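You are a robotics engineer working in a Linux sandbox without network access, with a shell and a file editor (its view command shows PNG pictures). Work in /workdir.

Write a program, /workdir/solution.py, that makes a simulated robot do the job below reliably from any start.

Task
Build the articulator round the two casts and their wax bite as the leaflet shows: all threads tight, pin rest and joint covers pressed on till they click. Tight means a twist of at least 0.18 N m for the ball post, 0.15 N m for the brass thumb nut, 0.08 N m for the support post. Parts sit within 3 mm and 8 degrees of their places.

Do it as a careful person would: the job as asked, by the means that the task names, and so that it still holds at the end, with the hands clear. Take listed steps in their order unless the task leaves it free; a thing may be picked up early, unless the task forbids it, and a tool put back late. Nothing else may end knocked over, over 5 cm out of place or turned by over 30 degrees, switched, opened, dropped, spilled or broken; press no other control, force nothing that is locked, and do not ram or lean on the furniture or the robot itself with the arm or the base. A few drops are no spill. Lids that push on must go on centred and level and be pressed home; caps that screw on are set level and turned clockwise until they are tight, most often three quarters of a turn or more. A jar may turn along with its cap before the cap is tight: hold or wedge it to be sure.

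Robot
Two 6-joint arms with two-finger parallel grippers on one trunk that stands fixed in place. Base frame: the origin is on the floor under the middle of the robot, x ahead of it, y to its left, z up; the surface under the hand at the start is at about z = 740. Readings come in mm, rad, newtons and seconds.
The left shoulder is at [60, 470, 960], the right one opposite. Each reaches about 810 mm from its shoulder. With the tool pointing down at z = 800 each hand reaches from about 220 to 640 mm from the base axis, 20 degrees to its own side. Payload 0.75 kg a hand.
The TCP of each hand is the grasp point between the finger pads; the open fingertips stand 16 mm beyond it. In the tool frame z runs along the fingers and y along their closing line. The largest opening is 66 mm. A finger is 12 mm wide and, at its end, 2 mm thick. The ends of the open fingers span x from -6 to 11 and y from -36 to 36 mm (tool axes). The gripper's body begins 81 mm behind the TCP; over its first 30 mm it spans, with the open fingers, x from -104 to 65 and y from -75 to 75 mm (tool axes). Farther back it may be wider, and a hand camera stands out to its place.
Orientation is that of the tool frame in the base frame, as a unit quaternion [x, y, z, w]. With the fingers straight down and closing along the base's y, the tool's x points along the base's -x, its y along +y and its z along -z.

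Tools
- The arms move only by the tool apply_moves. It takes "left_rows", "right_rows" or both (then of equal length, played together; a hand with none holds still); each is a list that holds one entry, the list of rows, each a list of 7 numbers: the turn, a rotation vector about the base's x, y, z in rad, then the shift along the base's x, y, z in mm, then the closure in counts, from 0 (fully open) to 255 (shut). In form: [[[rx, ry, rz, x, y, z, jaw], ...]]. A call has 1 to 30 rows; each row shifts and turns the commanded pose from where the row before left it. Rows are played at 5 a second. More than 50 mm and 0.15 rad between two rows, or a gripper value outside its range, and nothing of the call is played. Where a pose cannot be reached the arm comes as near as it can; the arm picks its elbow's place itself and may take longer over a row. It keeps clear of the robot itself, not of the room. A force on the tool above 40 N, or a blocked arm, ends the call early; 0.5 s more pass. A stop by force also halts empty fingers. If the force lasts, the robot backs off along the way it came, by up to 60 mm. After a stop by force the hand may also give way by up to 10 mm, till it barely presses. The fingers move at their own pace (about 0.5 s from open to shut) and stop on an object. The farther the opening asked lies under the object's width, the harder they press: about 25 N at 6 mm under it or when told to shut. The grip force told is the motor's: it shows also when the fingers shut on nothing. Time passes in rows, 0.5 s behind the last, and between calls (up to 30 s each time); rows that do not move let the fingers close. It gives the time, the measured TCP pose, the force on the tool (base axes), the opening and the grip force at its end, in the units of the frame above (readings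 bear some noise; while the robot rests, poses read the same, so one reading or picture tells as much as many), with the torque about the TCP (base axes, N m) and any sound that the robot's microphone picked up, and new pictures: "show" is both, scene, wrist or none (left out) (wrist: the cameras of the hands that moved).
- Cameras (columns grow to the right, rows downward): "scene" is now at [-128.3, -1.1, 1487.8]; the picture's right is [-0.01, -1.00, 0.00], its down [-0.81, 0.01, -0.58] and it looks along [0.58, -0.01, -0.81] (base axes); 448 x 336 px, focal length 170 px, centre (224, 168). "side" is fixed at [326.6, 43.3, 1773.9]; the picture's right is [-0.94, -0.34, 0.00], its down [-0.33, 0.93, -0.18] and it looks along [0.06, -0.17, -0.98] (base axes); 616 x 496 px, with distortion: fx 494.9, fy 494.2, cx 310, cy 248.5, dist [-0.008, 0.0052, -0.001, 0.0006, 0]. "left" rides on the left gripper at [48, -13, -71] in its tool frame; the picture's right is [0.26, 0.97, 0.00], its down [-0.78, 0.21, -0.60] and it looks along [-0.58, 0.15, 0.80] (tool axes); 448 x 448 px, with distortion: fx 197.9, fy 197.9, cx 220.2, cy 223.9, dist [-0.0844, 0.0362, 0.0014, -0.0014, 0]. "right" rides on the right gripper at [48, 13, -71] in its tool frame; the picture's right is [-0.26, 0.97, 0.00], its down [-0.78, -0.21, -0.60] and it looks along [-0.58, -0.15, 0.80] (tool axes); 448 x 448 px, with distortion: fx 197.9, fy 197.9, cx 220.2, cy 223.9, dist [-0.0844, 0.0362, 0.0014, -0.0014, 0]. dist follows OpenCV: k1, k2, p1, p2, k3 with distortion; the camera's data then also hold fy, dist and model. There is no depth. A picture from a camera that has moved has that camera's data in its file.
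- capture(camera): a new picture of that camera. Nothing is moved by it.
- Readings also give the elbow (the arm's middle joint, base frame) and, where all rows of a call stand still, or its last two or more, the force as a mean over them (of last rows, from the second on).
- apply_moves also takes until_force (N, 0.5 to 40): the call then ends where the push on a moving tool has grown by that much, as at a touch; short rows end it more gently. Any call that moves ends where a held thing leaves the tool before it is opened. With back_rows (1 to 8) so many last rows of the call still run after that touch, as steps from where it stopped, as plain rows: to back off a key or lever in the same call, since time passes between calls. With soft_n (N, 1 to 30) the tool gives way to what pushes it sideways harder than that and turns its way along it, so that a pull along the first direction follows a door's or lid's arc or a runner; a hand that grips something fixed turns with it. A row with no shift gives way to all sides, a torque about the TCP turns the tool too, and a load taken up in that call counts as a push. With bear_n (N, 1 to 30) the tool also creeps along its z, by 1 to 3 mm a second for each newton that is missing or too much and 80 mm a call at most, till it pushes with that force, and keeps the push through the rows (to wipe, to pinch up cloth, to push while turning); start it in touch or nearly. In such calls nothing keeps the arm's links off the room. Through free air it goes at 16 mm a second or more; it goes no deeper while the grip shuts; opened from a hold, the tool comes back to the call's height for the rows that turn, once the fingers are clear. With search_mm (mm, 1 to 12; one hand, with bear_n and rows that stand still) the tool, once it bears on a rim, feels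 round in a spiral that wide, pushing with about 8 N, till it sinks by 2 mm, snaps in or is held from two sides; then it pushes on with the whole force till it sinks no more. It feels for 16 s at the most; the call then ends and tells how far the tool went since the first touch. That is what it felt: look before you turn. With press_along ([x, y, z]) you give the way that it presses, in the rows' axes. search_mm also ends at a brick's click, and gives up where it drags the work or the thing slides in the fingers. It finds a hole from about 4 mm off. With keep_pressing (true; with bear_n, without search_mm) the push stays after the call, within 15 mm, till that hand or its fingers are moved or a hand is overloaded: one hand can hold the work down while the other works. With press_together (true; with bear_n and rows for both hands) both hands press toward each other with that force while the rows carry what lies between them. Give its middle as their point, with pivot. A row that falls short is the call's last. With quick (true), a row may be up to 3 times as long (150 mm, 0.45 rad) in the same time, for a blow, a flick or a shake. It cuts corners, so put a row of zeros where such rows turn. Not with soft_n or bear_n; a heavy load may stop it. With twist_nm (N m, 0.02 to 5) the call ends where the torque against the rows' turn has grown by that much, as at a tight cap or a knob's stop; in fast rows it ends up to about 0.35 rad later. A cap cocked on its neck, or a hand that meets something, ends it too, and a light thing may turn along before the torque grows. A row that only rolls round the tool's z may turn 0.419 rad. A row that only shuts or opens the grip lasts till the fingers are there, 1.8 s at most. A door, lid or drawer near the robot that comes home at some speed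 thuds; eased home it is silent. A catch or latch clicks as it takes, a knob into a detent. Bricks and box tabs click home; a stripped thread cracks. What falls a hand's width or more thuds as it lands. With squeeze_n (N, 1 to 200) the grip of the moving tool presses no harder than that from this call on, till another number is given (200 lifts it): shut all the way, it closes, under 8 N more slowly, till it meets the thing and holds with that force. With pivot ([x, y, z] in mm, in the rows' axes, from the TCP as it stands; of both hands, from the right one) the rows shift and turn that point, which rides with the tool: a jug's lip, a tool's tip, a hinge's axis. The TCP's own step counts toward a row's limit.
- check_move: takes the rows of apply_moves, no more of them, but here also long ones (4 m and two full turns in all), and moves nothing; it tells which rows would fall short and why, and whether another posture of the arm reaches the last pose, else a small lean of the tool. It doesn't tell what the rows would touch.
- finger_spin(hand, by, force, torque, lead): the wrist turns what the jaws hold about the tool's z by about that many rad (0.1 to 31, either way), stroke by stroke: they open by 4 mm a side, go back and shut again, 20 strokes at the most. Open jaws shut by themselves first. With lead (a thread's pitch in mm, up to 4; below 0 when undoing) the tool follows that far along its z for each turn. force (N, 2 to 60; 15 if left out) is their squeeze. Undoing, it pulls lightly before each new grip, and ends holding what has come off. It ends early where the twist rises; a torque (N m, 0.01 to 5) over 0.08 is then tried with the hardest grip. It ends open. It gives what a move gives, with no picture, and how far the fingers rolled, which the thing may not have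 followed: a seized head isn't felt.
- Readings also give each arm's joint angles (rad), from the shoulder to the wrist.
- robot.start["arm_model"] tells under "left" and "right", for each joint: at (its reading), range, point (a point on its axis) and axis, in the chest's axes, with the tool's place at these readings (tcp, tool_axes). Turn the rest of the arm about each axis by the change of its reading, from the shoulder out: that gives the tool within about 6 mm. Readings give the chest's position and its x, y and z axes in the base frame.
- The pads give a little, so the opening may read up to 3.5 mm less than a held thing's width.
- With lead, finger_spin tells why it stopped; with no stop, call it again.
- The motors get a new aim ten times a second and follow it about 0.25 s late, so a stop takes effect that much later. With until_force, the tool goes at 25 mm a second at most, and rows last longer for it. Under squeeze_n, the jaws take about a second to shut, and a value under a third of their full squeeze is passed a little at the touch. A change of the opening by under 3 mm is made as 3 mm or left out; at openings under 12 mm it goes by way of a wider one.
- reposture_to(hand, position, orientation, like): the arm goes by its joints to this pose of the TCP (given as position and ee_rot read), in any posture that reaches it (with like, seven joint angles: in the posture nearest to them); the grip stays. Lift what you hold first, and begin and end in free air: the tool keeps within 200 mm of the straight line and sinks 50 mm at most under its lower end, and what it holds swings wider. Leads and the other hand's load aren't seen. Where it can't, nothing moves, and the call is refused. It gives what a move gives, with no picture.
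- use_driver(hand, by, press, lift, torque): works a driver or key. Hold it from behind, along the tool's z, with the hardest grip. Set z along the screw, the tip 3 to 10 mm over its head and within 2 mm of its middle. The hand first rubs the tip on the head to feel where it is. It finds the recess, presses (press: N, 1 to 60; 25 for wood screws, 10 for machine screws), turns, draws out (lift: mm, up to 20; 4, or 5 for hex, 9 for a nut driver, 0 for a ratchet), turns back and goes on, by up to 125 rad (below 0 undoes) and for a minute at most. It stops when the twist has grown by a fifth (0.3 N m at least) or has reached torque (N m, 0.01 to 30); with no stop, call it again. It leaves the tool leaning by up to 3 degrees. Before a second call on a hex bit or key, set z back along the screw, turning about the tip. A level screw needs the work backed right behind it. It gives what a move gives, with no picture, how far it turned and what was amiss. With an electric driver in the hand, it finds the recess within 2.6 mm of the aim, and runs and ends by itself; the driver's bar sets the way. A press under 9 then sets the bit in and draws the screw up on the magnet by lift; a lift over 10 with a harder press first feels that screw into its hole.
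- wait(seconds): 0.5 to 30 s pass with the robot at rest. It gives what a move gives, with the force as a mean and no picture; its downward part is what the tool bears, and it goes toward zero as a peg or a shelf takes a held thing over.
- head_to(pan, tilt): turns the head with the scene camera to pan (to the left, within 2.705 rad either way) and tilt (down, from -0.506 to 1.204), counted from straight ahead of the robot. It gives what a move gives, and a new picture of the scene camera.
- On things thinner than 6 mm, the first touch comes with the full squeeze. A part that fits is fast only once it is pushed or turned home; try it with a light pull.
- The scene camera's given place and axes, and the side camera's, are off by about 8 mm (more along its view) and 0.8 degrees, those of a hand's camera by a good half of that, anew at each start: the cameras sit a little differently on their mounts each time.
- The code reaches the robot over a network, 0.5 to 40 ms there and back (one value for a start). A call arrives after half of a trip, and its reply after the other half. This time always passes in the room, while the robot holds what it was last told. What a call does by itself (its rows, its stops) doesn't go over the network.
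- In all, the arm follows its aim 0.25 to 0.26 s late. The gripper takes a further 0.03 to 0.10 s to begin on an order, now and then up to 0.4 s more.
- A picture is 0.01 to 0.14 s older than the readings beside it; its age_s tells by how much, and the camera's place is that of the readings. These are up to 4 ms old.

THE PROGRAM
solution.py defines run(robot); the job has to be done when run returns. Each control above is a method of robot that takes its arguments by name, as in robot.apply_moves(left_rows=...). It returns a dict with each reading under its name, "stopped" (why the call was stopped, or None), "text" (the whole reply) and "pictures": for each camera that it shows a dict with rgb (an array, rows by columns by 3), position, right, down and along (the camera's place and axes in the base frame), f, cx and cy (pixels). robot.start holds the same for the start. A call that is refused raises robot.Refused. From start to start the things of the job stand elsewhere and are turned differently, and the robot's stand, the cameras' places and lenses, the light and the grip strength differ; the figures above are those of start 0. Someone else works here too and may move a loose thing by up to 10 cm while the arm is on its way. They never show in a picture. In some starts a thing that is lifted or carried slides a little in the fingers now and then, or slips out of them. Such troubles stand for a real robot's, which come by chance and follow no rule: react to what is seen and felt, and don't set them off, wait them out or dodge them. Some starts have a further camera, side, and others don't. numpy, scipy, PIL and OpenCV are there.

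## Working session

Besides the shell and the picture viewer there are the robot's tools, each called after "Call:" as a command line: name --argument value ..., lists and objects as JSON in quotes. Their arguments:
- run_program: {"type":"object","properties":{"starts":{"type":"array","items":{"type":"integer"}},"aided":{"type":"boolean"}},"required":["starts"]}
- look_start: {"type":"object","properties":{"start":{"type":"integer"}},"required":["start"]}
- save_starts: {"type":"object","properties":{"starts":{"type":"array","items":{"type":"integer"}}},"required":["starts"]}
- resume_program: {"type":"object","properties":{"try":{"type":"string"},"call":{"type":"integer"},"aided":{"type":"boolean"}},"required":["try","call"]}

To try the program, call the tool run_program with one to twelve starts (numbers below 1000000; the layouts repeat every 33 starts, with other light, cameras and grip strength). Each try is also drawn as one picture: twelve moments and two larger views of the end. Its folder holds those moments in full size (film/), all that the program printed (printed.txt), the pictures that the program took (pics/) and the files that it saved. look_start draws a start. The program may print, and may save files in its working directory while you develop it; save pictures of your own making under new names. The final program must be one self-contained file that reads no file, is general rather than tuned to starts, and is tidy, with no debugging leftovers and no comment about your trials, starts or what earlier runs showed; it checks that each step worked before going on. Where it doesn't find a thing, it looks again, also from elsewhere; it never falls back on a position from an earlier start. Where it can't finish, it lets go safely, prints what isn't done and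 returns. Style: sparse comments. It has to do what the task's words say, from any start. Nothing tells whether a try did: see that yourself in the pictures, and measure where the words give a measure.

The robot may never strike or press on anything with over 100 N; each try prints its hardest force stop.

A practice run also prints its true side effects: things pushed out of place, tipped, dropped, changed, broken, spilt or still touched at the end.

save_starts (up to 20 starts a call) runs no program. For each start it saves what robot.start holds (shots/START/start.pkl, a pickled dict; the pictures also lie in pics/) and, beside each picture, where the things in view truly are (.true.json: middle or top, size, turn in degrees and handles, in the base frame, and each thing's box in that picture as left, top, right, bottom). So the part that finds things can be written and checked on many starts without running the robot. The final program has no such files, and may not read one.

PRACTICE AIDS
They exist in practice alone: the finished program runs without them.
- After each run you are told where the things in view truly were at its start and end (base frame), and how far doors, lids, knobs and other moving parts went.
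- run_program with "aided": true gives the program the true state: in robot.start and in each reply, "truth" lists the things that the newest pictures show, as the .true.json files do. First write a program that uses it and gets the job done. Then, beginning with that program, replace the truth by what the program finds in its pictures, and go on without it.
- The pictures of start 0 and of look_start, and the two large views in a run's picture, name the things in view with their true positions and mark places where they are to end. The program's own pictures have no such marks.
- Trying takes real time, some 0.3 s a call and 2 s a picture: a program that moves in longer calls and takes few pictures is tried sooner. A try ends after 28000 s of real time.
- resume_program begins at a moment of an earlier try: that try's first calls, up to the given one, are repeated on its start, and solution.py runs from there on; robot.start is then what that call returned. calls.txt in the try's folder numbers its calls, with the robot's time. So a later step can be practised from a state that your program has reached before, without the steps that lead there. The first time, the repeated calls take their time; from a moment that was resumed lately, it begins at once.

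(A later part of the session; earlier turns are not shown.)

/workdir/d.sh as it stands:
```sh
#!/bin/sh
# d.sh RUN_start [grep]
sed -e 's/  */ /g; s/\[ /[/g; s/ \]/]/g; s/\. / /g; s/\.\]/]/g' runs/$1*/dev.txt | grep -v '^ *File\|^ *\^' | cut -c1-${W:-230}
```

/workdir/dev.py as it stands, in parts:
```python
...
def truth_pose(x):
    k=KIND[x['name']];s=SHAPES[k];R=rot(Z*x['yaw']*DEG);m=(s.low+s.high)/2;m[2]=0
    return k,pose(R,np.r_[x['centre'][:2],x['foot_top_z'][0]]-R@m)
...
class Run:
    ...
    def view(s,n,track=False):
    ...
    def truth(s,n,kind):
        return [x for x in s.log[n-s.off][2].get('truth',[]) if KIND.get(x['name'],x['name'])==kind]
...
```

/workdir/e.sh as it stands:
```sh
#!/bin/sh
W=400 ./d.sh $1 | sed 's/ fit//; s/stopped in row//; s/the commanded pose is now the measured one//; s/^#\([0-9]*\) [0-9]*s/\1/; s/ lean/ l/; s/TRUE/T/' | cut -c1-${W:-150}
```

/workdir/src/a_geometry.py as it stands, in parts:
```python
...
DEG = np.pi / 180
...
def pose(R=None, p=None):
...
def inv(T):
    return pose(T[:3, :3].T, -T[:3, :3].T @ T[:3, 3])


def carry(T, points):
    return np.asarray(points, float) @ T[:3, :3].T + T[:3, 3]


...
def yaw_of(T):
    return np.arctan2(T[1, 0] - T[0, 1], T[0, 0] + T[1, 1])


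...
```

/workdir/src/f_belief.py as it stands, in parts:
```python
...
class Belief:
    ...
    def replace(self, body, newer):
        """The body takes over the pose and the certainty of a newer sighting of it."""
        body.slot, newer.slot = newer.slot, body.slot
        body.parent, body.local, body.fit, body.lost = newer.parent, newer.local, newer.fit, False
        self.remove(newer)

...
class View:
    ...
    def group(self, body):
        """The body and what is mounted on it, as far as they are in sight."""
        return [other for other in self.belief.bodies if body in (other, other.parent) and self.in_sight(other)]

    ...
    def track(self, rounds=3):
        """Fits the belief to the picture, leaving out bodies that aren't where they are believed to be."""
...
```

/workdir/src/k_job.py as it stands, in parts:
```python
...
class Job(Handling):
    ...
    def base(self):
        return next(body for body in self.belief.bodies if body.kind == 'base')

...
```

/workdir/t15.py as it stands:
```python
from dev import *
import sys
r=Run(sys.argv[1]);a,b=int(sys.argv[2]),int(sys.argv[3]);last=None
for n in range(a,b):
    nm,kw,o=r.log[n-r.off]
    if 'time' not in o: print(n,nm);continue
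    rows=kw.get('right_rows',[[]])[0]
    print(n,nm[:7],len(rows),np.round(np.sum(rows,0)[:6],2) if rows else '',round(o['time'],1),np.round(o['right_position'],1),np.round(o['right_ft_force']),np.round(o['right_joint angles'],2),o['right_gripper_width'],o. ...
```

```bash
cd /workdir; grep -l "left the tool" runs/*/dev.txt runs/*/printed.txt runs/*/calls.txt 2>/dev/null; python t15.py 024_start6 135 140; cat > t19.py <<'E'
from dev import *
import sys
for name in sys.argv[1:]:
    r=Run(name);held={};last=None;out=[]
    for n,side,st,pd in r.L:
        if st is None: continue
        for i,a in enumerate(st['arms']):
            if a['side']==side: held[n]=(side,None if a['held'] is None else st['bodies'][a['held']-2]['kind'],a['held'])
    cur=None;cnt=0
    for i,(nm,kw,o) in enumerate(r.log):
        n=i+r.off
        if n in held and held[n][1] and held[n][1]!='base':
            side,k,idx=held[n];T=pose(Rotation.from_quat(o[side+'_ee_rot']).as_matrix(),o[side+'_position']);t=r.truth(n,k)
            if t:
                x=min(t,key=lambda x:np.linalg.norm(np.array(x['centre'])-T[:3,3]));p=carry(inv(T),x['centre'])
                if last and last[0]==idx and n-last[2]<5:
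                    if np.linalg.norm(p-last[1])>2.6 or abs(x['tilt']-last[3])>2: out.append(f'{n} {k} {(p-last[1]).round(0)} t{last[3]}>{x["tilt"]}')
                last=(idx,p,n,x['tilt'])
        elif n in held: last=None
    print(name,'; '.join(out).replace('  ',' ').replace('. ',' '))
E
python t19.py 024_start{0,1,2,3,4,5,6,7,9,10,11,12}
```

```text
runs/011_start8/dev.txt
runs/017_start8/dev.txt
runs/024_start1/dev.txt
runs/024_start3/dev.txt
runs/024_start4/dev.txt
runs/024_start6/dev.txt
runs/024_start9/dev.txt
runs/011_start8/printed.txt
135 apply_m 7 [ 0.02 -0.01 -0.01  2.5   4.54  5.49] 379.2 [349.   76.5 806.1] [ -7. -13.   2.] [ 1.07  0.91  0.    1.01  0.07  0.9  -0.05] 36.0  
136 apply_m 4 [0 0 0 0 0 0] 380.8 [349.7  76.8 806. ] [ -6. -12.   1.] [ 1.07  0.91  0.    1.01  0.06  0.9  -0.05] 19.0  
137 apply_m 11 [ 0.03 -0.02  0.    1.26  2.43 68.91] 383.6 [348.7  76.1 848.3] [ -6. -10.  -0.] [ 1.07  0.85  0.    0.97  0.06  1.   -0.04] 0.0  stopped in row 10 (right hand): the held thing left the tool; the commanded pose is now the measured one
138 wait 0  385.2 [349.5  77.4 848.8] [5. 7. 2.] [ 1.07  0.85  0.    0.97  0.06  0.99 -0.04] 0.0  
139 repostu 0  385.9 [350.3  78.2 849.2] [4. 8. 0.] [ 1.07  0.85  0.    0.97  0.06  0.99 -0.04] 0.0  
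024_start0 82 pillar [10 -1 -1.] t1>0; 111 pillar [11 1 -2.] t0>0; 327 green [ 3 -0 -2.] t0>0; 342 plaster [ 4 0 -1.] t0>0; 357 lower [ 3 0 -1.] t0>0; 373 wax [ 4 -1 -0.] t0>1; 386 upper [ 3 -1 -1.] t0>0; 402 plaster [ 3 -1 -0.] t0>0; 417 red [-2 2 -0.] t0>1; 452 arm [ 4 -3 1.] t1>0; 625 pin [ 1 2 -1.] t1>1
024_start1 21 rest [-3 -3 0.] t0>0; 34 rest [ 0 -1 -0.] t1>8; 60 ball [-1 -3 -1.] t0>0; 72 ball [ 1 -4 -2.] t0>1; 104 pillar [15 7 8.] t1>0; 141 pillar [18 6 9.] t1>1; 177 bar [ 2 4 -4.] t0>1; 195 ball [-1 4 3.] t0>1
024_start2 49 ball [1 0 3.] t0>1; 87 pillar [14 -2 -4.] t0>0; 114 pillar [ 7 -3 -3.] t0>0; 127 pillar [ 3 0 -0.] t1>1; 322 arm [-7 -7 -0.] t1>0
024_start3 86 pillar [-7 -0 1.] t0>1; 90 pillar [7 0 0.] t1>0; 126 pillar [-8 0 1.] t1>1; 253 bar [ 0 1 -0.] t5>1
024_start4 20 rest [-5 -3 0.] t1>0; 50 ball [-8 5 -2.] t0>1; 63 ball [-3 10 -2.] t0>1; 89 pillar [ 4 1 -1.] t1>0; 151 pillar [-1 4 -1.] t1>0; 178 bar [-5 -1 1.] t0>1; 226 ball [ 2 -9 0.] t0>1; 312 ball [ 2 -6 0.] t0>0; 374 green [-9 -3 0.] t0>1; 398 plaster [-9 -5 1.] t0>2; 413 lower [-9 -2 0.] t0>0; 427 wax [-8 1 -0.] t0>0; 444 upper [-7 -0 1.] t0>0; 456 plaster [-6 -1 1.] t0>0; 469 red [-6 -6 0.] t0>1; 496 arm [-4 5 0.] t0>0
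024_start5 50 ball [-2 2 1.] t0>0; 71 pillar [-3 -1 3.] t0>0; 139 pillar [-8 -4 1.] t1>1; 151 pillar [-2 2 1.] t1>0; 177 bar [-2 -2 1.] t0>1; 327 green [-3 -3 -0.] t0>1; 343 plaster [-2 -4 -1.] t0>0; 364 lower [-3 -3 -1.] t0>0; 382 wax [-3 -0 -1.] t0>1; 397 upper [-3 -2 -2.] t0>1; 414 plaster [-4 -2 -1.] t0>0; 435 red [ 1 -5 -0.] t1>1; 467 arm [-2 3 1.] t0>0
024_start6 80 pillar [-13 -0 -3.] t0>1; 122 pillar [-4 -2 -1.] t1>0
024_start7 42 rest [-0 0 -0.] t1>4; 90 pillar [ 5 -1 -2.] t1>0; 138 pillar [ 3 0 -0.] t1>0; 151 pillar [-8 2 -2.] t1>1; 201 ball [-2 -1 1.] t0>1
024_start9 76 pillar [14 -3 -9.] t1>1; 80 pillar [-14  2  8.] t2>1; 104 pillar [13 -5 -8.] t2>2; 164 pillar [-14  2  8.] t3>3; 178 pillar [11 -3 -7.] t0>0; 239 pillar [-11  2  7.] t1>2; 255 pillar [ 8 -4 -5.] t1>0; 283 pillar [ 13 -2 -11.] t1>1; 495 plaster [-1 3 2.] t0>1
024_start10 48 ball [3 1 0.] t0>0; 72 pillar [-6 -1 3.] t1>0; 117 pillar [-2 -1 2.] t0>0; 158 bar [-2 -1 2.] t0>1; 177 ball [-1 -3 0.] t0>0; 308 green [-2 -3 -2.] t0>1; 322 plaster [-0 -3 -2.] t0>0; 343 lower [-1 -2 -2.] t0>0; 372 upper [-1 -3 -3.] t0>0; 402 red [ 0 -3 -2.] t0>0; 611 pin [-3 -4 1.] t3>2
024_start11 21 rest [-3 -3 -0.] t0>0; 52 ball [-3 5 -1.] t0>0; 64 ball [ 8 4 -1.] t0>0; 87 pillar [10 -0 -8.] t0>1; 138 pillar [ 3 -1 -4.] t1>1; 151 pillar [ 6 3 -2.] t0>0; 176 bar [-4 -0 -1.] t1>1; 190 ball [-4 -3 1.] t0>1; 260 ball [ 2 -2 -1.] t0>1; 325 green [-3 -5 1.] t0>1; 338 plaster [-3 -7 0.] t0>0; 356 lower [-4 -4 0.] t0>0; 383 upper [-2 -2 -0.] t1>0; 393 plaster [-3 -4 0.] t0>0; 406 red [-1 -5 1.] t0>0; 438 arm [-3 3 -1.] t1>0; 641 pin [ 7 6 -2.] t2>2
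024_start12 38 ball [-3 -5 0.] t1>1; 49 ball [-11 -4 -1.] t0>0; 73 pillar [19 6 6.] t1>1; 139 pillar [-18 -5 -7.] t2>1; 150 pillar [17 6 4.] t1>1; 192 pillar [ 5 3 -0.] t0>1; 207 pillar [-6 6 -3.] t1>1; 238 bar [-4 3 -1.] t0>1; 253 ball [-3 -1 1.] t0>1; 331 ball [-3 -2 -0.] t0>0; 394 green [ 4 -3 3.] t0>1; 441 green [-1 6 -2.] t0>1; 452 green [-4 13 4.] t1>0; 474 plaster [-3 -7 -2.] t1>1; 492 lower [-3 -5 -1.] t0>1; 506 wax [-5 -2 1.] t0>0; 524 upper [-3 -3 -0.] t0>0; 537 plaster [-2 -3 -1.] t0>0; 556 red [ 3 -3 -1.] t0>1; 587 arm [-6 1 1.] t1>1; 800 pin [11 4 -1.] t2>2
```

```bash
cd /workdir; for s in 024_start1 024_start3 024_start4 024_start9 011_start8 017_start8; do echo == $s; W=150 ./e.sh $s | grep -B1 -A3 "left the tool"; done
```

```text
== 024_start1
80 shut rest 0.96 B[0 -62.7 14.9] y29.9 t0.4 T[-0.1 -62.2 14.9] y4 t0 r w32.9 l0 F[3 2 3]
 #81 apply_moves {} STOP  24 (right hand): the held thing left the tool;  []
82 TROUBLE pillar None W[467.8 185.5 746] y-91.9 t0.0 T[476 185 746] y-90 t0 the base slipped out
86 base goal [377.7 -94.6] -133.94 []
87 hover rest 0.99 B[-0 -62.7 14.9] y30.2 t0.4 T[0.2 -62.3 14.9] y3 t0 r w50.0 l0 F[2 2 3]
== 024_start3
263 shut ball 0.84 W[291.2 -258.2 740.1] y-64.3 t0.1 T[293 -261 740] y-97 t0 r w24.3 l0 F[6 5 -0]
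 #264 apply_moves {'show': 'wrist'} STOP  10 (right hand): the held thing left the tool;  []
265 TROUBLE ball 0.84 W[292.3 -257.5 740] y-64.2 t0.0 T[298 -261 740] y-101 t0 the ball slipped out
271 hover ball 0.78 W[296 -257.9 740] y-63.0 t0.0 T[298 -261 740] y-101 t0 r w41.9 l1 F[2 1 4]
273 aim ball 0.87 W[296.1 -258 740] y-62.6 t0.0 T[298 -261 740] y-101 t0 r w41.9 l0 F[-3 -2 3] [0.7 1 -0.7 0 -0 -0]
--
542 shut wax 0.67 W[371.9 -300 740.1] y-75.6 t0.3 T[373.9 -301.5 740.5] y-75 t0 r w57.0 l0 F[0 1 3]
 #543 apply_moves {'show': 'wrist'} STOP  6 (right hand): the held thing left the tool;  []
544 TROUBLE ball None W[290.9 -198.6 739.8] y-115.4 t0.1 T[292 -201 740] y-123 t0 a move was stopped
548 hover wax 0.93 W[375.8 -299.1 740.1] y-75.6 t0.1 T[377.9 -300.5 739.5] y-75 t0 r w65.6 l1 F[2 1 3]
550 aim wax 0.69 W[375.8 -299 740.1] y-75.8 t0.1 T[377.9 -300.5 739.5] y-75 t0 r w65.6 l0 F[2 1 4] [0.1 1.2 0.4 0 0 0]
== 024_start4
385 shut plaster 0.67 W[482.4 -468.8 739.8] y-96.1 t0.3 T[481.2 -466.9 740] y-96 t0 r w57.3 l0 F[4 -1 12]
 #386 apply_moves {'show': 'wrist'} STOP  6 (right hand): the held thing left the tool;  []
387 TROUBLE plaster 0.67 W[483.5 -467.7 740] y-96.0 t0.0 T[480.2 -466.9 740] y-97 t0 the plaster slipped out
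392 hover plaster 0.78 W[481.5 -468.4 740] y-96.9 t0.1 T[480.2 -466.9 740] y-97 t0 r w65.8 l0 F[2 -1 3]
394 aim plaster 0.72 W[481.5 -468.4 740] y-96.7 t0.1 T[480.2 -466.9 740] y-97 t0 r w65.8 l0 F[-0 -0 3] [0.6 -0.1 0.9 -0 -0 0]
== 024_start9
755 square plaster 0.66 B[1.3 0.1 93] y-2.9 t0.6 T[1.3 -0.5 93] y-3 t0 r w27.7 l1 F[-5 5 0] -50.99 -0.36
 #756 apply_moves {'show': 'wrist'} STOP  4 (right hand): the held thing left the tool;  []
 #758 capture {'camera': 'right'} STOP None ['taken']
758 square plaster 0.87 B[1.3 0.1 93] y-2.9 t0.6 T[0.6 -0.8 93] y-1 t0 r w0.0 l1 F[-4 -3 -1] -57.15 -0.08
775 tighten r w0.0 l1 F[9 10 15] [0 1.2 5.1 4.6 8.6 4.6 10.6 3.9 8.8 10 8.1 9.4 8.7 4.8 8.7]
== 011_start8
29 tow base 0.01 W[465.8 -151.3 740.9] y-109.5 t0.4 T[478.1 -152.5 740] y-103 t0 r w47.3 l1 F[12 4 -1]
 #30 apply_moves {'show': 'wrist'} STOP  7 (right hand): the held thing left the tool;  ['stopped in row 7 (right hand): the held thing left the tool;
Traceback (most recent call last):
--
 raise Trouble('a move was stopped: ' + self.reply['stopped'])
<run_path>.Trouble: a move was stopped:  7 (right hand): the held thing left the tool; 
== 017_start8
179 regrip ball 0.7 B[-55 65.3 101.3] y90.0 t0.1 T[-54.6 64.5 97.3] y128 t0 r w24.2 l0 F[1 -0 5] q5 -2.75 lag -14.88 Tz 0.0 ([389.0, -115.0], -126.0)
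 #180 apply_moves {'twist_nm': 0.1} STOP  25 (right hand): the held thing left the tool;  []
180 stroke ball 0.7 B[-55 65.3 101.3] y90.0 t0.1 T[-54.9 65 97.3] y0 t0 r w0.0 l1 F[7 6 1] q5 0.5 lag None Tz 0.0 ([400.0, -112.0], -122.0)
184 regrip ball 0.7 B[-55 65.3 101.3] y90.0 t0.1 T[-55.5 64 97.3] y11 t0 r w0.0 l1 F[-7 -7 1] q5 -0.01 lag 1.4 Tz 0.01 ([403.0, -113.0], -120.0)
CHECKPOINT tighten call 184
```

```bash
cd /workdir; W=140 ./e.sh 024_start9 | sed -n '/step 1 call/,/step 3 call/p' | grep -v ' aim \| hover \| shut ' | awk 'NR<=16 || /TROUBLE|CHECK|lifted|SEATED/'; echo; W=140 ./e.sh 024_start9 | sed -n '/step 14 call/,$p' | grep -v ' aim \| hover \| shut ' | sed -n '18,48p'
```

```text
CHECKPOINT step 1 call 32
32 base goal [398.5 -135.4] -115.52 ['ball', 'ball']
40 lifted ball 0.86 W[354.1 -158.4 772.1] y-91.6 t0.8 T[357 -155 772] y-79 t1 r w24.9 l0 F[3 3 -4]
43 down ball 0.86 W[290.4 -279.2 740] y-102.7 t0.4 T[294 -275 740] y-90 t0 r w24.9 l0 F[-2 -1 10]
45 left ball 0.77 W[290.4 -278.9 740] y-103.8 t0.0 T[294 -275 740] y-90 t0 r w36.7 l0 F[-0 1 -6]
50 lifted ball 0.79 W[345.7 -72.1 768.4] y-84.8 t0.3 T[349 -69 768] y-72 t0 r w24.9 l0 F[1 1 -5]
53 down ball 0.79 W[330.8 -18.3 740.4] y-83.2 t0.2 T[334 -15 740] y-70 t0 r w24.9 l0 F[-6 -10 5]
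55 left ball 0.66 W[330.9 -17.8 740] y-83.4 t0.0 T[334 -15 740] y-70 t0 r w37.0 l1 F[0 -0 -5]
61 tow base 0.16 W[397.1 -140.8 740.4] y-115.7 t0.7 T[419.1 -128.5 740] y-105 t0 r w28.0 l1 F[-9 -13 8]
74 lifted pillar 0.65 W[476.6 183.6 790.4] y-104.3 t0.5 T[477 186 791] y-89 t1 l w18.5 l46 F[-1 1 -5]
77 over pillar 0.68 B[-58.5 63.7 107.6] y-60.2 t1.1 T[-33 55.3 108] y-55 t2 l w18.5 l45 F[-5 10 -0] 3.51 92.97 98.5
77 TROUBLE pillar 0.68 B[-58.5 63.7 107.6] y-60.2 t1.1 T[-33 55.3 108] y-55 t2 lost sight of the pillar over its seat
82 down pillar 0.71 W[475.7 183.6 745.3] y-104.4 t0.3 T[475 186 746] y-88 t1 l w18.5 l46 F[0 -1 5]
84 left pillar 0.77 W[475.8 183.3 744] y-105.1 t0.3 T[475 185 746] y-88 t0 l w30.5 l46 F[-0 2 -5]
87 base goal [365 -109.2] -124.87 []
93 tow base 0.74 W[366.9 -107.9 740.2] y-120.6 t0.5 T[369.8 -104.1 740] y-120 t0 r w32.5 l1 F[-7 -11 5]
102 lifted pillar 0.59 W[475 182.7 785.9] y-106.1 t1.0 T[474 185 788] y-89 t2 l w18.5 l39 F[-0 1 -6]
161 TROUBLE pillar 0.83 B[-58.4 65.2 84.9] y-60.6 t0.2 T[-55.1 63.6 86] y-46 t3 the pillar would not go on
177 lifted pillar 0.53 W[476.4 182.9 786.8] y-108.6 t0.6 T[476 186 789] y-91 t0 l w18.5 l33 F[-1 2 -6]
237 TROUBLE pillar 0.8 B[-55.8 65.6 63.8] y-60.6 t0.2 T[-54.7 63.8 65] y-45 t1 the pillar would not go on
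254 lifted pillar 0.47 W[473.3 180.1 790.6] y-87.6 t0.2 T[476 184 790] y-93 t1 l w18.8 l26 F[-1 1 -5]
274 SEATED pillar 0.87 B[-54.1 67.1 14.5] y-30.2 t0.3 T[-54.2 64.4 15] y-39 t0 l w30.5 l26 F[-2 2 -5] 2.44 -0.06
CHECKPOINT step 2 call 274
281 lifted pillar 0.6 W[525.1 179.4 792.9] y-88.8 t0.7 T[528 184 792] y-90 t1 l w18.8 l46 F[2 -1 -5]
300 SEATED pillar 0.59 B[57.4 68.2 15.2] y-75.0 t0.7 T[54.8 64.8 15] y-77 t0 l w30.8 l46 F[-1 2 -4] 3.79 0.6
CHECKPOINT step 3 call 300

671 regrip nut 0.64 B[-0.4 0.9 135.7] y74.4 t1.1 r w28.6 l0 F[8 8 0]
673 stroke nut 0.64 B[-0.4 0.9 135.7] y74.4 t1.1 r w28.3 l1 F[1 3 9] 0.03 0.04
674 stroke nut 0.64 B[-0.4 0.9 135.7] y74.4 t1.1 r w28.3 l1 F[6 6 4] 2.64 -0.01
680 regrip nut 0.57 B[-0.3 0.9 135] y74.4 t1.2 r w28.3 l1 F[-2 -2 3]
682 stroke nut 0.57 B[-0.3 0.9 135] y74.4 t1.2 r w28.3 l2 F[1 2 16] 0.01 0.08
683 stroke nut 0.57 B[-0.3 0.9 135] y74.4 t1.2 r w28.3 l1 F[7 9 4] 2.62 -0.0
688 regrip nut 0.64 B[-0.3 0.9 133.4] y74.5 t1.3 r w28.3 l0 F[6 7 0]
690 stroke nut 0.64 B[-0.3 0.9 133.4] y74.5 t1.3 r w28.3 l1 F[-1 2 10] 0.03 -0.0
691 stroke nut 0.64 B[-0.3 0.9 133.4] y74.5 t1.3 r w28.3 l1 F[7 8 6] 2.63 -0.0
697 regrip nut 0.56 B[-0.3 0.9 132.6] y74.6 t1.4 r w28.6 l1 F[-3 -4 1]
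699 stroke nut 0.56 B[-0.3 0.9 132.6] y74.6 t1.4 r w28.3 l1 F[-2 1 17] 0.02 0.04
 #700 apply_moves {'twist_nm': 0.11} STOP  12 (right hand): the torque grew by the amount asked;  []
701 stroke nut 0.56 B[-0.3 0.9 132.6] y74.6 t1.4 r w28.3 l1 F[0 0 3] 1.38 -0.32
708 regrip nut 0.34 B[-0.1 0.9 129.1] y74.7 t1.3 r w28.8 l0 F[-2 -2 1]
708 square plaster 0.2 B[0 1 93] y-7.4 t0.3 T[-0.7 -1 93] y-5 t0 r w28.8 l0 F[-2 -2 1] 0.37 -0.06
709 square plaster 0.68 B[-0 1 93] y-8.1 t0.3 T[-0.7 -1 93] y-5 t0 r w28.8 l0 F[-6 -8 1] -4.2 -0.18
710 square plaster 0.66 B[-0.1 1.1 93] y-8.4 t0.3 T[-0.7 -1 93] y-5 t0 r w28.8 l0 F[-3 -2 4] -9.66 -0.14
711 square plaster 0.63 B[-0.2 1.1 93.1] y-8.1 t0.3 T[-0.7 -1 93] y-5 t0 r w28.8 l0 F[-7 -5 2] -15.04 -0.09
712 square plaster 0.5 B[-0.1 1.2 93.1] y-8.6 t0.4 T[-0.7 -1 93] y-5 t0 r w28.8 l0 F[-4 -0 4] -20.08 -0.11
713 square plaster 0.49 B[-0.2 1 93.1] y-7.5 t0.4 T[-0.6 -1 93] y-4 t0 r w28.8 l0 F[-5 -4 2] -25.52 -0.06
714 square plaster 0.51 B[-0.1 0.9 93.1] y-6.8 t0.4 T[-0.6 -1 93] y-4 t0 r w28.8 l0 F[-6 -6 -0] -30.2 -0.14
715 square plaster 0.57 B[0 0.8 93.1] y-5.7 t0.4 T[-0.6 -1 93] y-4 t0 r w28.8 l0 F[-2 -2 4] -35.49 -0.11
716 square plaster 0.41 B[0 0.7 93.1] y-5.8 t0.4 T[-0.6 -1 93] y-4 t0 r w28.8 l0 F[-5 -4 2] -40.8 -0.09
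717 square plaster 0.45 B[-0.1 0.6 93.1] y-6.6 t0.4 T[-0.9 -0.1 93] y-4 t0 r w28.8 l0 F[-4 -3 0] -45.69 -0.1
718 square plaster 0.37 B[-0.1 0.6 93.1] y-6.6 t0.4 T[-0.9 -0.1 93] y-4 t0 r w28.8 l0 F[-8 -8 2] -50.85 -0.14
719 square plaster 0.65 B[0.4 0.4 93.1] y-8.2 t0.5 T[-0.9 -0.1 93] y-4 t0 r w28.8 l0 F[-8 -7 1] -56.03 -0.14
735 tighten r w28.8 l1 F[-5 -6 18] [0 -1.2 5.4 4.5 4.9 9.6 7.1 3.9 6.4 2.8 10.1 12.9 9.4 8.4 8.6]
 #737 apply_moves {'twist_nm': 0.11} STOP  9 (right hand): the torque grew by the amount asked;  []
738 stroke nut 0.25 B[-0.2 0.7 130.3] y74.7 t1.4 r w28.8 l1 F[-2 -4 4] 0.31 -0.16
745 regrip nut 0.66 B[-0.1 0.7 129.6] y74.7 t1.4 r w28.8 l0 F[2 3 0]
745 square plaster 0.58 B[0.7 0 93] y-4.4 t0.5 T[0.3 -0.7 93] y-3 t0 r w28.8 l0 F[2 3 0] -0.53 -0.07
```

```bash
cd /workdir; cat > t20.py <<'E'
from dev import *
r=Run('024_start6');ns=[l[0] for l in r.L if l[0]>137][:6];out=[]
for n in ns:
    v=r.view(n);out.append(v.picture.rgb.astype(np.uint8)[::-1,::-1])
print(ns,r.truth(ns[0],'pillar'))
cv2.imwrite('v/a.png',np.vstack([np.hstack(out[:3]),np.hstack(out[3:])])[:,:,::-1])
E
python t20.py; cat src/d_picture.py | sed -n 1,200p
```

```text
[144, 145, 146, 147, 148, 149] [{'name': 'pillar', 'centre': [393.0, 68.0, 758.0], 'size': [20.0, 20.0, 70.0], 'yaw': -114.0, 'tilt': 76, 'foot_top_z': [736.0, 780.0]}, {'name': 'pillar', 'centre': [481.0, -99.0, 790.0], 'size': [20.0, 20.0, 70.0], 'yaw': 178.0, 'tilt': 0, 'foot_top_z': [755.0, 825.0]}]


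# ---------------------------------------------------------------- pictures and their edges

def log_colour(rgb):
    """Log brightness, red over green and blue over green."""
    L = np.log(np.maximum(rgb, 0) + 8.0)
    return np.stack([np.log(np.maximum(rgb, 0).mean(-1) + 8.0), L[..., 0] - L[..., 1], L[..., 2] - L[..., 1]], -1)


class Picture:
    def __init__(self, data):
        self.rgb = np.asarray(data['rgb'], np.float32)
        self.focal = np.array([data['f'], data.get('fy', data['f'])], float)
        self.centre = np.array([data['cx'], data['cy']], float)
        self.dist = np.array(data.get('dist', np.zeros(5)), float)
        self.size = np.array(self.rgb.shape[1::-1])
        self.soft = log_colour(cv2.GaussianBlur(self.rgb, (0, 0), 0.9)).astype(np.float32)

    def project(self, points):
        depth = np.maximum(points[..., 2], 1e-3)
        x, y = np.clip(points[..., 0] / depth, -2.5, 2.5), np.clip(points[..., 1] / depth, -2.5, 2.5)
        k1, k2, p1, p2, k3 = self.dist
        r = x * x + y * y
        bent = np.stack([x * k + 2 * p1 * x * y + p2 * (r + 2 * x * x),
                         y * k + p1 * (r + 2 * y * y) + 2 * p2 * x * y], -1)
        return np.where(points[..., 2:] > 5, bent * self.focal + self.centre, -1e3)

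    def rays(self, pixels):
        flat = ((np.asarray(pixels, float) - self.centre) / self.focal).reshape(-1, 1, 2)
        if not len(flat):
            return np.zeros((0, 3))
        xy = cv2.undistortPointsIter(flat, np.eye(3), self.dist, None, None, (3, 15, 1e-8))[:, 0]
        return np.c_[xy, np.ones(len(xy))]

    def inside(self, pixels, margin=4):
        return ((pixels > margin) & (pixels < self.size - 1 - margin)).all(-1)

    def sample(self, pixels, image=None):
        image = self.rgb if image is None else image
        at = [pixels[..., 1], pixels[..., 0]]
        if image.ndim == 2:
            return map_coordinates(image, at, order=1, mode='nearest')
        return np.stack([map_coordinates(image[..., c], at, order=1, mode='nearest') for c in range(3)], -1)

    def profiles(self, pixels, normals, steps):
        """Colours along each normal, averaged a little along the edge."""
        line = pixels[:, None] + normals[:, None] * steps[None, :, None]
        along = normals[:, None, ::-1] * (1, -1)
        return sum(self.sample(line + k * along) for k in (-1, 0, 1)) / 3


GRAZING = 0.3  # Seen more flatly than this, the glossy blue paint mirrors the bench.


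def cast(scene, rays):
    """For rays from the camera through (shape, pose in the camera) pairs: depth, colour, normal, owner."""
    n = len(rays)
    depth, colour = np.full(n, np.inf), np.full(n, COLOUR_INDEX['table'])
    normal, owner = np.zeros((n, 3)), np.full(n, -1)
    length = np.linalg.norm(rays, axis=1)
    for number, (shape, T) in enumerate(scene):
        eye, local = inv(T)[:3, 3], rays @ T[:3, :3]

        def passing(chosen, centre, radius):
            to = centre - eye
            ahead = np.maximum(local[chosen] @ to / length[chosen], 0)
            return chosen[to @ to - ahead ** 2 < radius ** 2]

        near = passing(np.arange(n), (shape.low + shape.high) / 2, np.linalg.norm(shape.high - shape.low) / 2)
        for solid in shape.solids if len(near) else ():
            i = passing(near, solid.centre, solid.radius)
            if not len(i):
                continue
            slope = local[i] @ solid.normals.T
            slope[slope == 0] = 1e-12
            t = (solid.offsets - solid.normals @ eye) / slope
            entries = np.where(slope < 0, t, -np.inf)
            enter, leave = entries.max(1), np.where(slope > 0, t, np.inf).min(1)
            hit = (enter < leave) & (enter > 0) & (enter < depth[i])
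            i = i[hit]
            depth[i], colour[i], owner[i] = enter[hit], COLOUR_INDEX[solid.colour], number
            normal[i] = solid.normals[entries[hit].argmax(1)] @ T[:3, :3].T
            if solid.colour == 'blue':
                colour[i[-(normal[i] * rays[i]).sum(1) < GRAZING * length[i]]] = COLOUR_INDEX['table']
    return depth, colour, normal, owner


def edge_points(picture, shape, T, spacing=3.0):
    """Points along the outlines and creases of a shape: edge number and the share along that edge."""
    a, b, n1, n2 = shape.edges.transpose(1, 0, 2)
    eye = inv(T)[:3, 3] - a
    front1, front2 = (n1 * eye).sum(1) > 0, (n2 * eye).sum(1) > 0
    drawn = np.flatnonzero((front1 != front2) | (front1 & ((n1 * n2).sum(1) < 0.8)))
    ends = [carry(T, p[drawn]) for p in (a, b)]
    ends = [p[:, :2] / np.maximum(p[:, 2:], 15) * picture.focal for p in ends]
    lengths = np.minimum(np.linalg.norm(ends[1] - ends[0], axis=1), 500)
    total = np.cumsum(lengths)
    if not len(total):
        return drawn, total
    at = np.arange(spacing / 2, total[-1], spacing)
    k = np.searchsorted(total, at)
    return drawn[k], 1 - (total[k] - at) / lengths[k]


def rounding(sight, tangent, n1, n2):
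    """How far a sharp edge appears shifted when it is rounded with a radius of one."""
    cos = (n1 * n2).sum(1, keepdims=True)
    across = unit(np.cross(sight, tangent))
    across *= np.sign((across * (n1 + n2)).sum(1, keepdims=True))
    crease = ((sight * n1).sum(1, keepdims=True) > 0) & ((sight * n2).sum(1, keepdims=True) > 0)
    return (cos < 0.8) * (np.where(crease, unit(n1 + n2), across) - (n1 + n2) / (1 + cos))


class Edges:
    """The visible edge points of the chosen members of a scene, with the colours on both sides."""

    def __init__(self, picture, scene, chosen):
        parts = []
        for number in chosen:
            shape, T = scene[number]
            edge, share = edge_points(picture, shape, T)
            a, b, n1, n2 = shape.edges[edge].transpose(1, 0, 2)
            local = a + (b - a) * share[:, None]
            inset = rounding(inv(T)[:3, 3] - local, unit(b - a), n1, n2) * shape.fillet
            parts.append((np.full(len(edge), number), edge, share, inset @ T[:3, :3].T, carry(T, local),
                          unit(b - a) @ T[:3, :3].T, (n1 + n2) @ T[:3, :3].T))
        self.picture = picture
        self.owner, self.edge, self.share, self.inset, self.point, self.tangent, outward = map(
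            np.concatenate, zip(*parts))
        self.pixel = picture.project(self.point)
        along = unit(picture.project(self.point + 0.01 * self.tangent) - self.pixel)
        self.normal = along[:, ::-1] * (1, -1)
        outward = picture.project(self.point + 0.01 * outward) - self.pixel
        self.normal *= np.where((outward * self.normal).sum(1) < 0, -1, 1)[:, None]
        self.keep(picture.inside(self.pixel))
        self.keep(cast(scene, self.point / self.point[:, 2:])[0] > self.point[:, 2] - 0.4)
        probes = self.pixel[None] + np.array([-2.2, -0.4, 0.4, 2.2])[:, None, None] * self.normal
        depth, colour, normal, _ = (v.reshape(4, len(self.owner), *v.shape[1:])
                                    for v in cast(scene, picture.rays(probes)))
        self.inner, self.outer = colour[1], colour[2]
        clean = (colour[0] == colour[1]) & (colour[2] == colour[3]) & (colour != COLOUR_INDEX['hand']).all(0)
        bend = (normal[:-1] * normal[1:]).sum(-1)
        step = np.abs(np.minimum(depth[1], 1e4) - np.minimum(depth[2], 1e4)) > 5
        crease = ((bend[1] < 0.8) | step) & (bend[0] > 0.8) & (bend[2] > 0.8)
        expected = COLOURS[self.inner] - COLOURS[self.outer]
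        weights = expected / (COLOUR_SPREADS[self.inner] ** 2 + COLOUR_SPREADS[self.outer] ** 2)
        contrast = (weights * expected).sum(1)
        self.known, self.weights = contrast > 4, weights / np.maximum(contrast, 1e-6)[:, None]
        self.point += self.inset
        self.pixel = picture.project(self.point)
        self.keep(clean & ((self.inner != self.outer) | crease & (self.inner != COLOUR_INDEX['table'])))

    def keep(self, chosen):
        for name, value in vars(self).items():
            if isinstance(value, np.ndarray):
                setattr(self, name, value[chosen])

    def responses(self, reach):
        """How well a step at each half pixel along the normal matches the colours expected there."""
        steps = np.arange(-reach - 4, reach + 4.01, 0.5)
        profile = self.picture.profiles(self.pixel, self.normal, steps)
        L = log_colour(profile)
        change = (L[:, 3:-13] + L[:, 5:-11] - L[:, 11:-5] - L[:, 13:-3]) / 2
        shade = np.abs(L[:, 6:-10, 0] - L[:, 10:-6, 0]) / 0.2
        return profile, steps, np.where(self.known[:, None], (change * self.weights[:, None]).sum(-1), shade)

    def search(self, shifts):
        """How well the edges match the picture when they are moved by each of these whole pixels."""
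        chosen = np.unique(np.linspace(0, len(self.owner) - 1, 120).astype(int))
        known, soft = self.known[chosen], self.picture.soft
        sides = []
        for side in (-1.8, 1.8):
            at = np.rint(self.pixel[chosen] + side * self.normal[chosen]).astype(int)[:, None] + shifts
            at = np.clip(at, 0, self.picture.size - 1)
            sides.append(soft[at[..., 1], at[..., 0]])
        change = sides[0] - sides[1]
        match = np.where(known[:, None], (change * self.weights[chosen, None]).sum(-1), np.abs(change[..., 0]) / 0.4)
        return np.average(np.clip(np.minimum(match, 2.6 - match), 0, 1), 0, np.where(known, 1, 0.3))

    def measure(self, reach):
        """Finds each edge within its reach in pixels: sets `found` and `seen`, the plane through it."""
        reach = np.broadcast_to(reach, self.owner.shape)
        profile, steps, response = self.responses(int(np.ceil(reach.max(initial=1))) + 1)
        offsets = steps[8:-8]
        peak = np.zeros(response.shape, bool)
        peak[:, 1:-1] = (response[:, 1:-1] >= response[:, :-2]) & (response[:, 1:-1] > response[:, 2:])
        away = np.abs(offsets) / (reach[:, None] + 0.5)
        score = np.where(peak & (away <= 1) & (response > 0.3), np.minimum(response, 1) * (1 - 0.6 * away ** 2), 0)
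        best, rows = score.argmax(1), np.arange(len(score))
        self.found = score[rows, best] > 0
        self.strength = np.minimum(response[rows, best], 1)
        self.offset = refine_steps(profile, steps, best + 8, self.known)
        self.seen = self.picture.rays(self.pixel + self.normal * self.offset[:, None])
        plane = np.cross(self.seen, self.tangent)
        plane /= np.linalg.norm(plane[:, :2], axis=1, keepdims=True) + 1e-9
        self.plane = plane * np.sign((plane[:, :2] * self.normal).sum(1))[:, None] * self.picture.focal[0]
```

View /workdir/v/a.png

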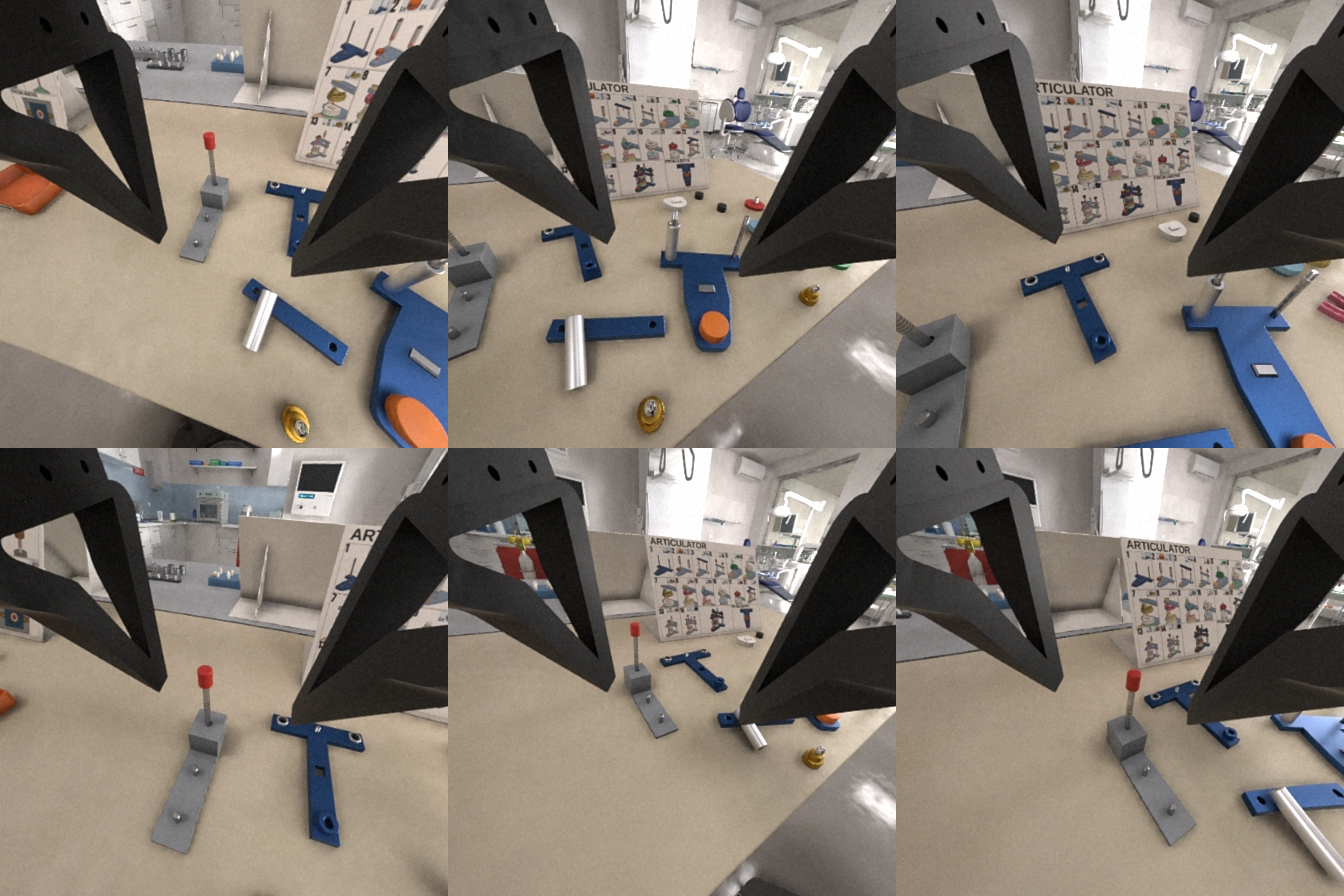

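```bash
cd /workdir; cat > t21.py <<'E'
from dev import *
r=Run(sys.argv[1]);a,b=map(int,sys.argv[2:4])
for l in r.L:
    n=l[0]
    if a<=n<=b:
        v=r.view(n);base=v.job.base;was=base.lost;p0=base.pose[:2,3].round();v.track();t=r.truth(n,'base')
        print(n,l[1][0],was,p0,base.lost,base.pose[:2,3].round(),round(yaw_of(base.pose)/DEG),[(b.kind,round(float(b.fit),2),int(b.weight)) for b in v.group(base) if b.fit is not None],t and (truth_pose(t[0])[1][:2,3].round(),t[0]['yaw']))
E
python t21.py 024_start9 58 78; python t15.py 024_start9 60 63;  python t15.py 024_start1 80 83; W=140 ./e.sh 024_start9 | awk '$1>=103 && $1<=125'
```

```text
58 r False [ 511. -144.] False [ 511. -144.] -76 [('rest', 0.82, 90), ('base', 0.84, 254)] (array([ 513., -139.]), -76.0)
59 r False [ 511. -144.] False [ 511. -144.] -76 [('rest', 0.91, 63), ('base', 0.81, 193)] (array([ 513., -139.]), -76.0)
61 r False [ 397. -141.] True [ 397. -141.] -116 [('rest', 0.08, 59), ('base', 0.05, 162)] (array([ 419., -129.]), -105.0)
63 r True [ 397. -141.] True [ 397. -141.] -116 [('rest', 0.09, 65), ('base', 0.03, 192)] (array([ 419., -129.]), -105.0)
67 l True [ 397. -141.] True [ 397. -141.] -116 [] (array([ 419., -129.]), -105.0)
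68 l True [ 397. -141.] True [ 397. -141.] -116 [] (array([ 419., -129.]), -105.0)
69 l True [ 397. -141.] True [ 397. -140.] -116 [] (array([ 419., -129.]), -105.0)
70 l True [ 397. -141.] True [ 397. -140.] -116 [] (array([ 419., -129.]), -105.0)
71 l True [ 397. -140.] True [ 397. -141.] -116 [] (array([ 419., -129.]), -105.0)
72 l True [ 397. -141.] True [ 397. -140.] -116 [] (array([ 419., -129.]), -105.0)
73 l True [ 397. -140.] True [ 397. -140.] -116 [] (array([ 419., -129.]), -105.0)
74 l True [ 397. -140.] True [ 397. -140.] -116 [] (array([ 419., -129.]), -105.0)
76 l True [ 397. -140.] True [ 397. -140.] -116 [('base', 0.01, 78)] (array([ 419., -129.]), -105.0)
77 l True [ 398. -141.] True [ 398. -141.] -116 [('base', 0.01, 112)] (array([ 419., -129.]), -105.0)
78 l True [ 398. -141.] True [ 398. -141.] -116 [('base', 0.0, 80)] (array([ 419., -129.]), -105.0)
60 apply_m 30 [  -0.02    0.01   -0.22 -118.83   -5.69    0.85] 174.4 [ 337.6 -169.2  777.1] [ -7. -15.  10.] [0.81 0.52 0.   1.84 0.06 0.79 0.53] 28.6  
61 apply_m 21 [-0.02  0.02 -0.48 10.99 54.71  0.52] 179.1 [ 346.7 -113.5  776.9] [ -9. -13.   8.] [0.87 0.64 0.   1.61 0.06 0.9  1.07] 28.0  
62 apply_m 4 [0 0 0 0 0 0] 181.3 [ 346.9 -111.1  774.4] [-4. -5.  3.] [0.88 0.65 0.   1.6  0.06 0.9  1.07] 40.0  
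80 apply_m 4 [0 0 0 0 0 0] 207.5 [ 472.4 -134.   775.2] [3. 2. 3.] [0.68 0.88 0.   1.14 0.02 1.16 0.13] 32.9  
81 apply_m 30 [   0.01   -0.03   -0.01 -174.96   -2.77   11.15] 213.3 [ 334.5 -139.7  775.9] [-1. -1. -0.] [0.87 0.58 0.   1.73 0.01 0.86 0.33] 0.0  stopped in row 24 (right hand): the held thing left the tool; the commanded pose is now the measured one
82 wait 0  214.8 [ 334.5 -139.7  775.9] [-1. -1.  0.] [0.87 0.58 0.   1.73 0.01 0.86 0.33] 0.0  
105 over pillar 0.7 B[-56.4 65 111.2] y-60.2 t0.2 T[-55.9 62.6 112] y-43 t3 l w18.5 l40 F[0 0 2] 1.07 96.6 98.5
106 over pillar 0.79 B[-56 65 109.7] y-60.4 t0.1 T[-55.9 62.6 111] y-43 t3 l w18.5 l40 F[9 -13 -1] 0.64 95.14 98.5
107 over pillar 0.78 B[-56 64.3 110.8] y-60.1 t0.5 T[-56.2 61.3 112] y-43 t2 l w18.5 l40 F[-1 2 -4] 0.99 96.19 98.5
108 over pillar 0.79 B[-55 64.1 110.8] y-60.1 t0.4 T[-54.9 60.9 112] y-43 t2 l w18.5 l40 F[8 -13 -1] 0.96 96.17 98.5
109 over pillar 0.78 B[-54 64 112.9] y-60.1 t0.3 T[-54 61.4 114] y-43 t3 l w18.5 l40 F[9 -13 -1] 1.69 98.32 98.5
110 over pillar 0.78 B[-54.1 66.2 115.4] y-60.2 t0.4 T[-54.5 62.3 117] y-43 t3 l w18.5 l41 F[-1 2 -5] 1.68 100.79 98.5
111 in pillar 0.78 B[-55.7 65.1 105.4] y-60.1 t0.3 T[-55.4 61.8 107] y-43 t3 l w18.5 l40 F[-6 10 1] 0.41 90.75 90.0
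112 in pillar 0.78 B[-54.8 66.3 103.1] y-60.1 t0.2 T[-55 63.1 104] y-43 t3 l w18.5 l40 F[-8 13 -1] 1.4 88.48 86.5
113 in pillar 0.78 B[-55.3 66.4 98] y-60.0 t0.4 T[-55 63.1 99] y-43 t3 l w18.5 l41 F[3 -4 4] 1.39 83.45 80.5
114 in pillar 0.78 B[-55.6 66.9 90.2] y-59.9 t0.5 T[-55 63.1 92] y-43 t3 l w18.5 l41 F[1 -1 3] 1.85 75.62 72.5
115 in pillar 0.78 B[-55.1 67.2 84] y-59.9 t0.8 T[-55 63.1 85] y-43 t4 l w18.5 l41 F[1 -0 2] 2.19 69.41 64.5
116 in pillar 0.78 B[-57.5 64.4 86.9] y-59.9 t0.2 T[-55.6 63.1 88] y-44 t4 l w18.5 l40 F[1 -0 -6] 2.3 72.26 73.41
117 over pillar 0.84 B[-55.2 66.2 87.9] y-60.6 t0.6 T[-55.6 63.1 89] y-44 t4 l w18.5 l40 F[-0 1 -5] 1.15 73.27 74.41
118 over pillar 0.8 B[-55.5 66.7 89.6] y-60.4 t0.3 T[-56.5 62.6 91] y-43 t4 l w18.5 l40 F[10 -15 -3] 1.65 75.04 74.41
119 in pillar 0.8 B[-55.1 67.3 85.6] y-59.9 t0.8 T[-56.5 62.6 87] y-43 t4 l w18.5 l41 F[2 -4 4] 2.31 71.02 65.91
120 in pillar 0.8 B[-54.8 67.8 84.5] y-59.8 t1.1 T[-55.6 63.1 86] y-43 t4 l w18.5 l41 F[-3 7 4] 2.82 69.93 62.41
121 in pillar 0.8 B[-55.8 66.5 89.1] y-59.9 t0.1 T[-55.6 63.1 91] y-43 t3 l w18.5 l40 F[1 1 -5] 1.59 74.55 73.93
122 over pillar 0.8 B[-54.8 66.9 89.5] y-60.3 t0.2 T[-55.6 63.1 91] y-43 t3 l w18.5 l40 F[10 -14 -2] 2.35 74.9 74.93
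123 over pillar 0.77 B[-55.3 66.5 90.4] y-60.1 t0.4 T[-55.7 62.2 92] y-43 t4 l w18.5 l41 F[10 -15 -2] 1.85 75.81 74.93
124 in pillar 0.77 B[-55.3 67 87.2] y-59.5 t0.8 T[-56.2 63.1 88] y-43 t4 l w18.5 l41 F[4 -4 4] 2.26 72.58 66.43
125 in pillar 0.77 B[-57.1 64.5 114.7] y-59.4 t0.2 T[-57 60.4 116] y-43 t4 l w18.5 l40 F[0 2 -6] 1.47 100.07 102.5
```

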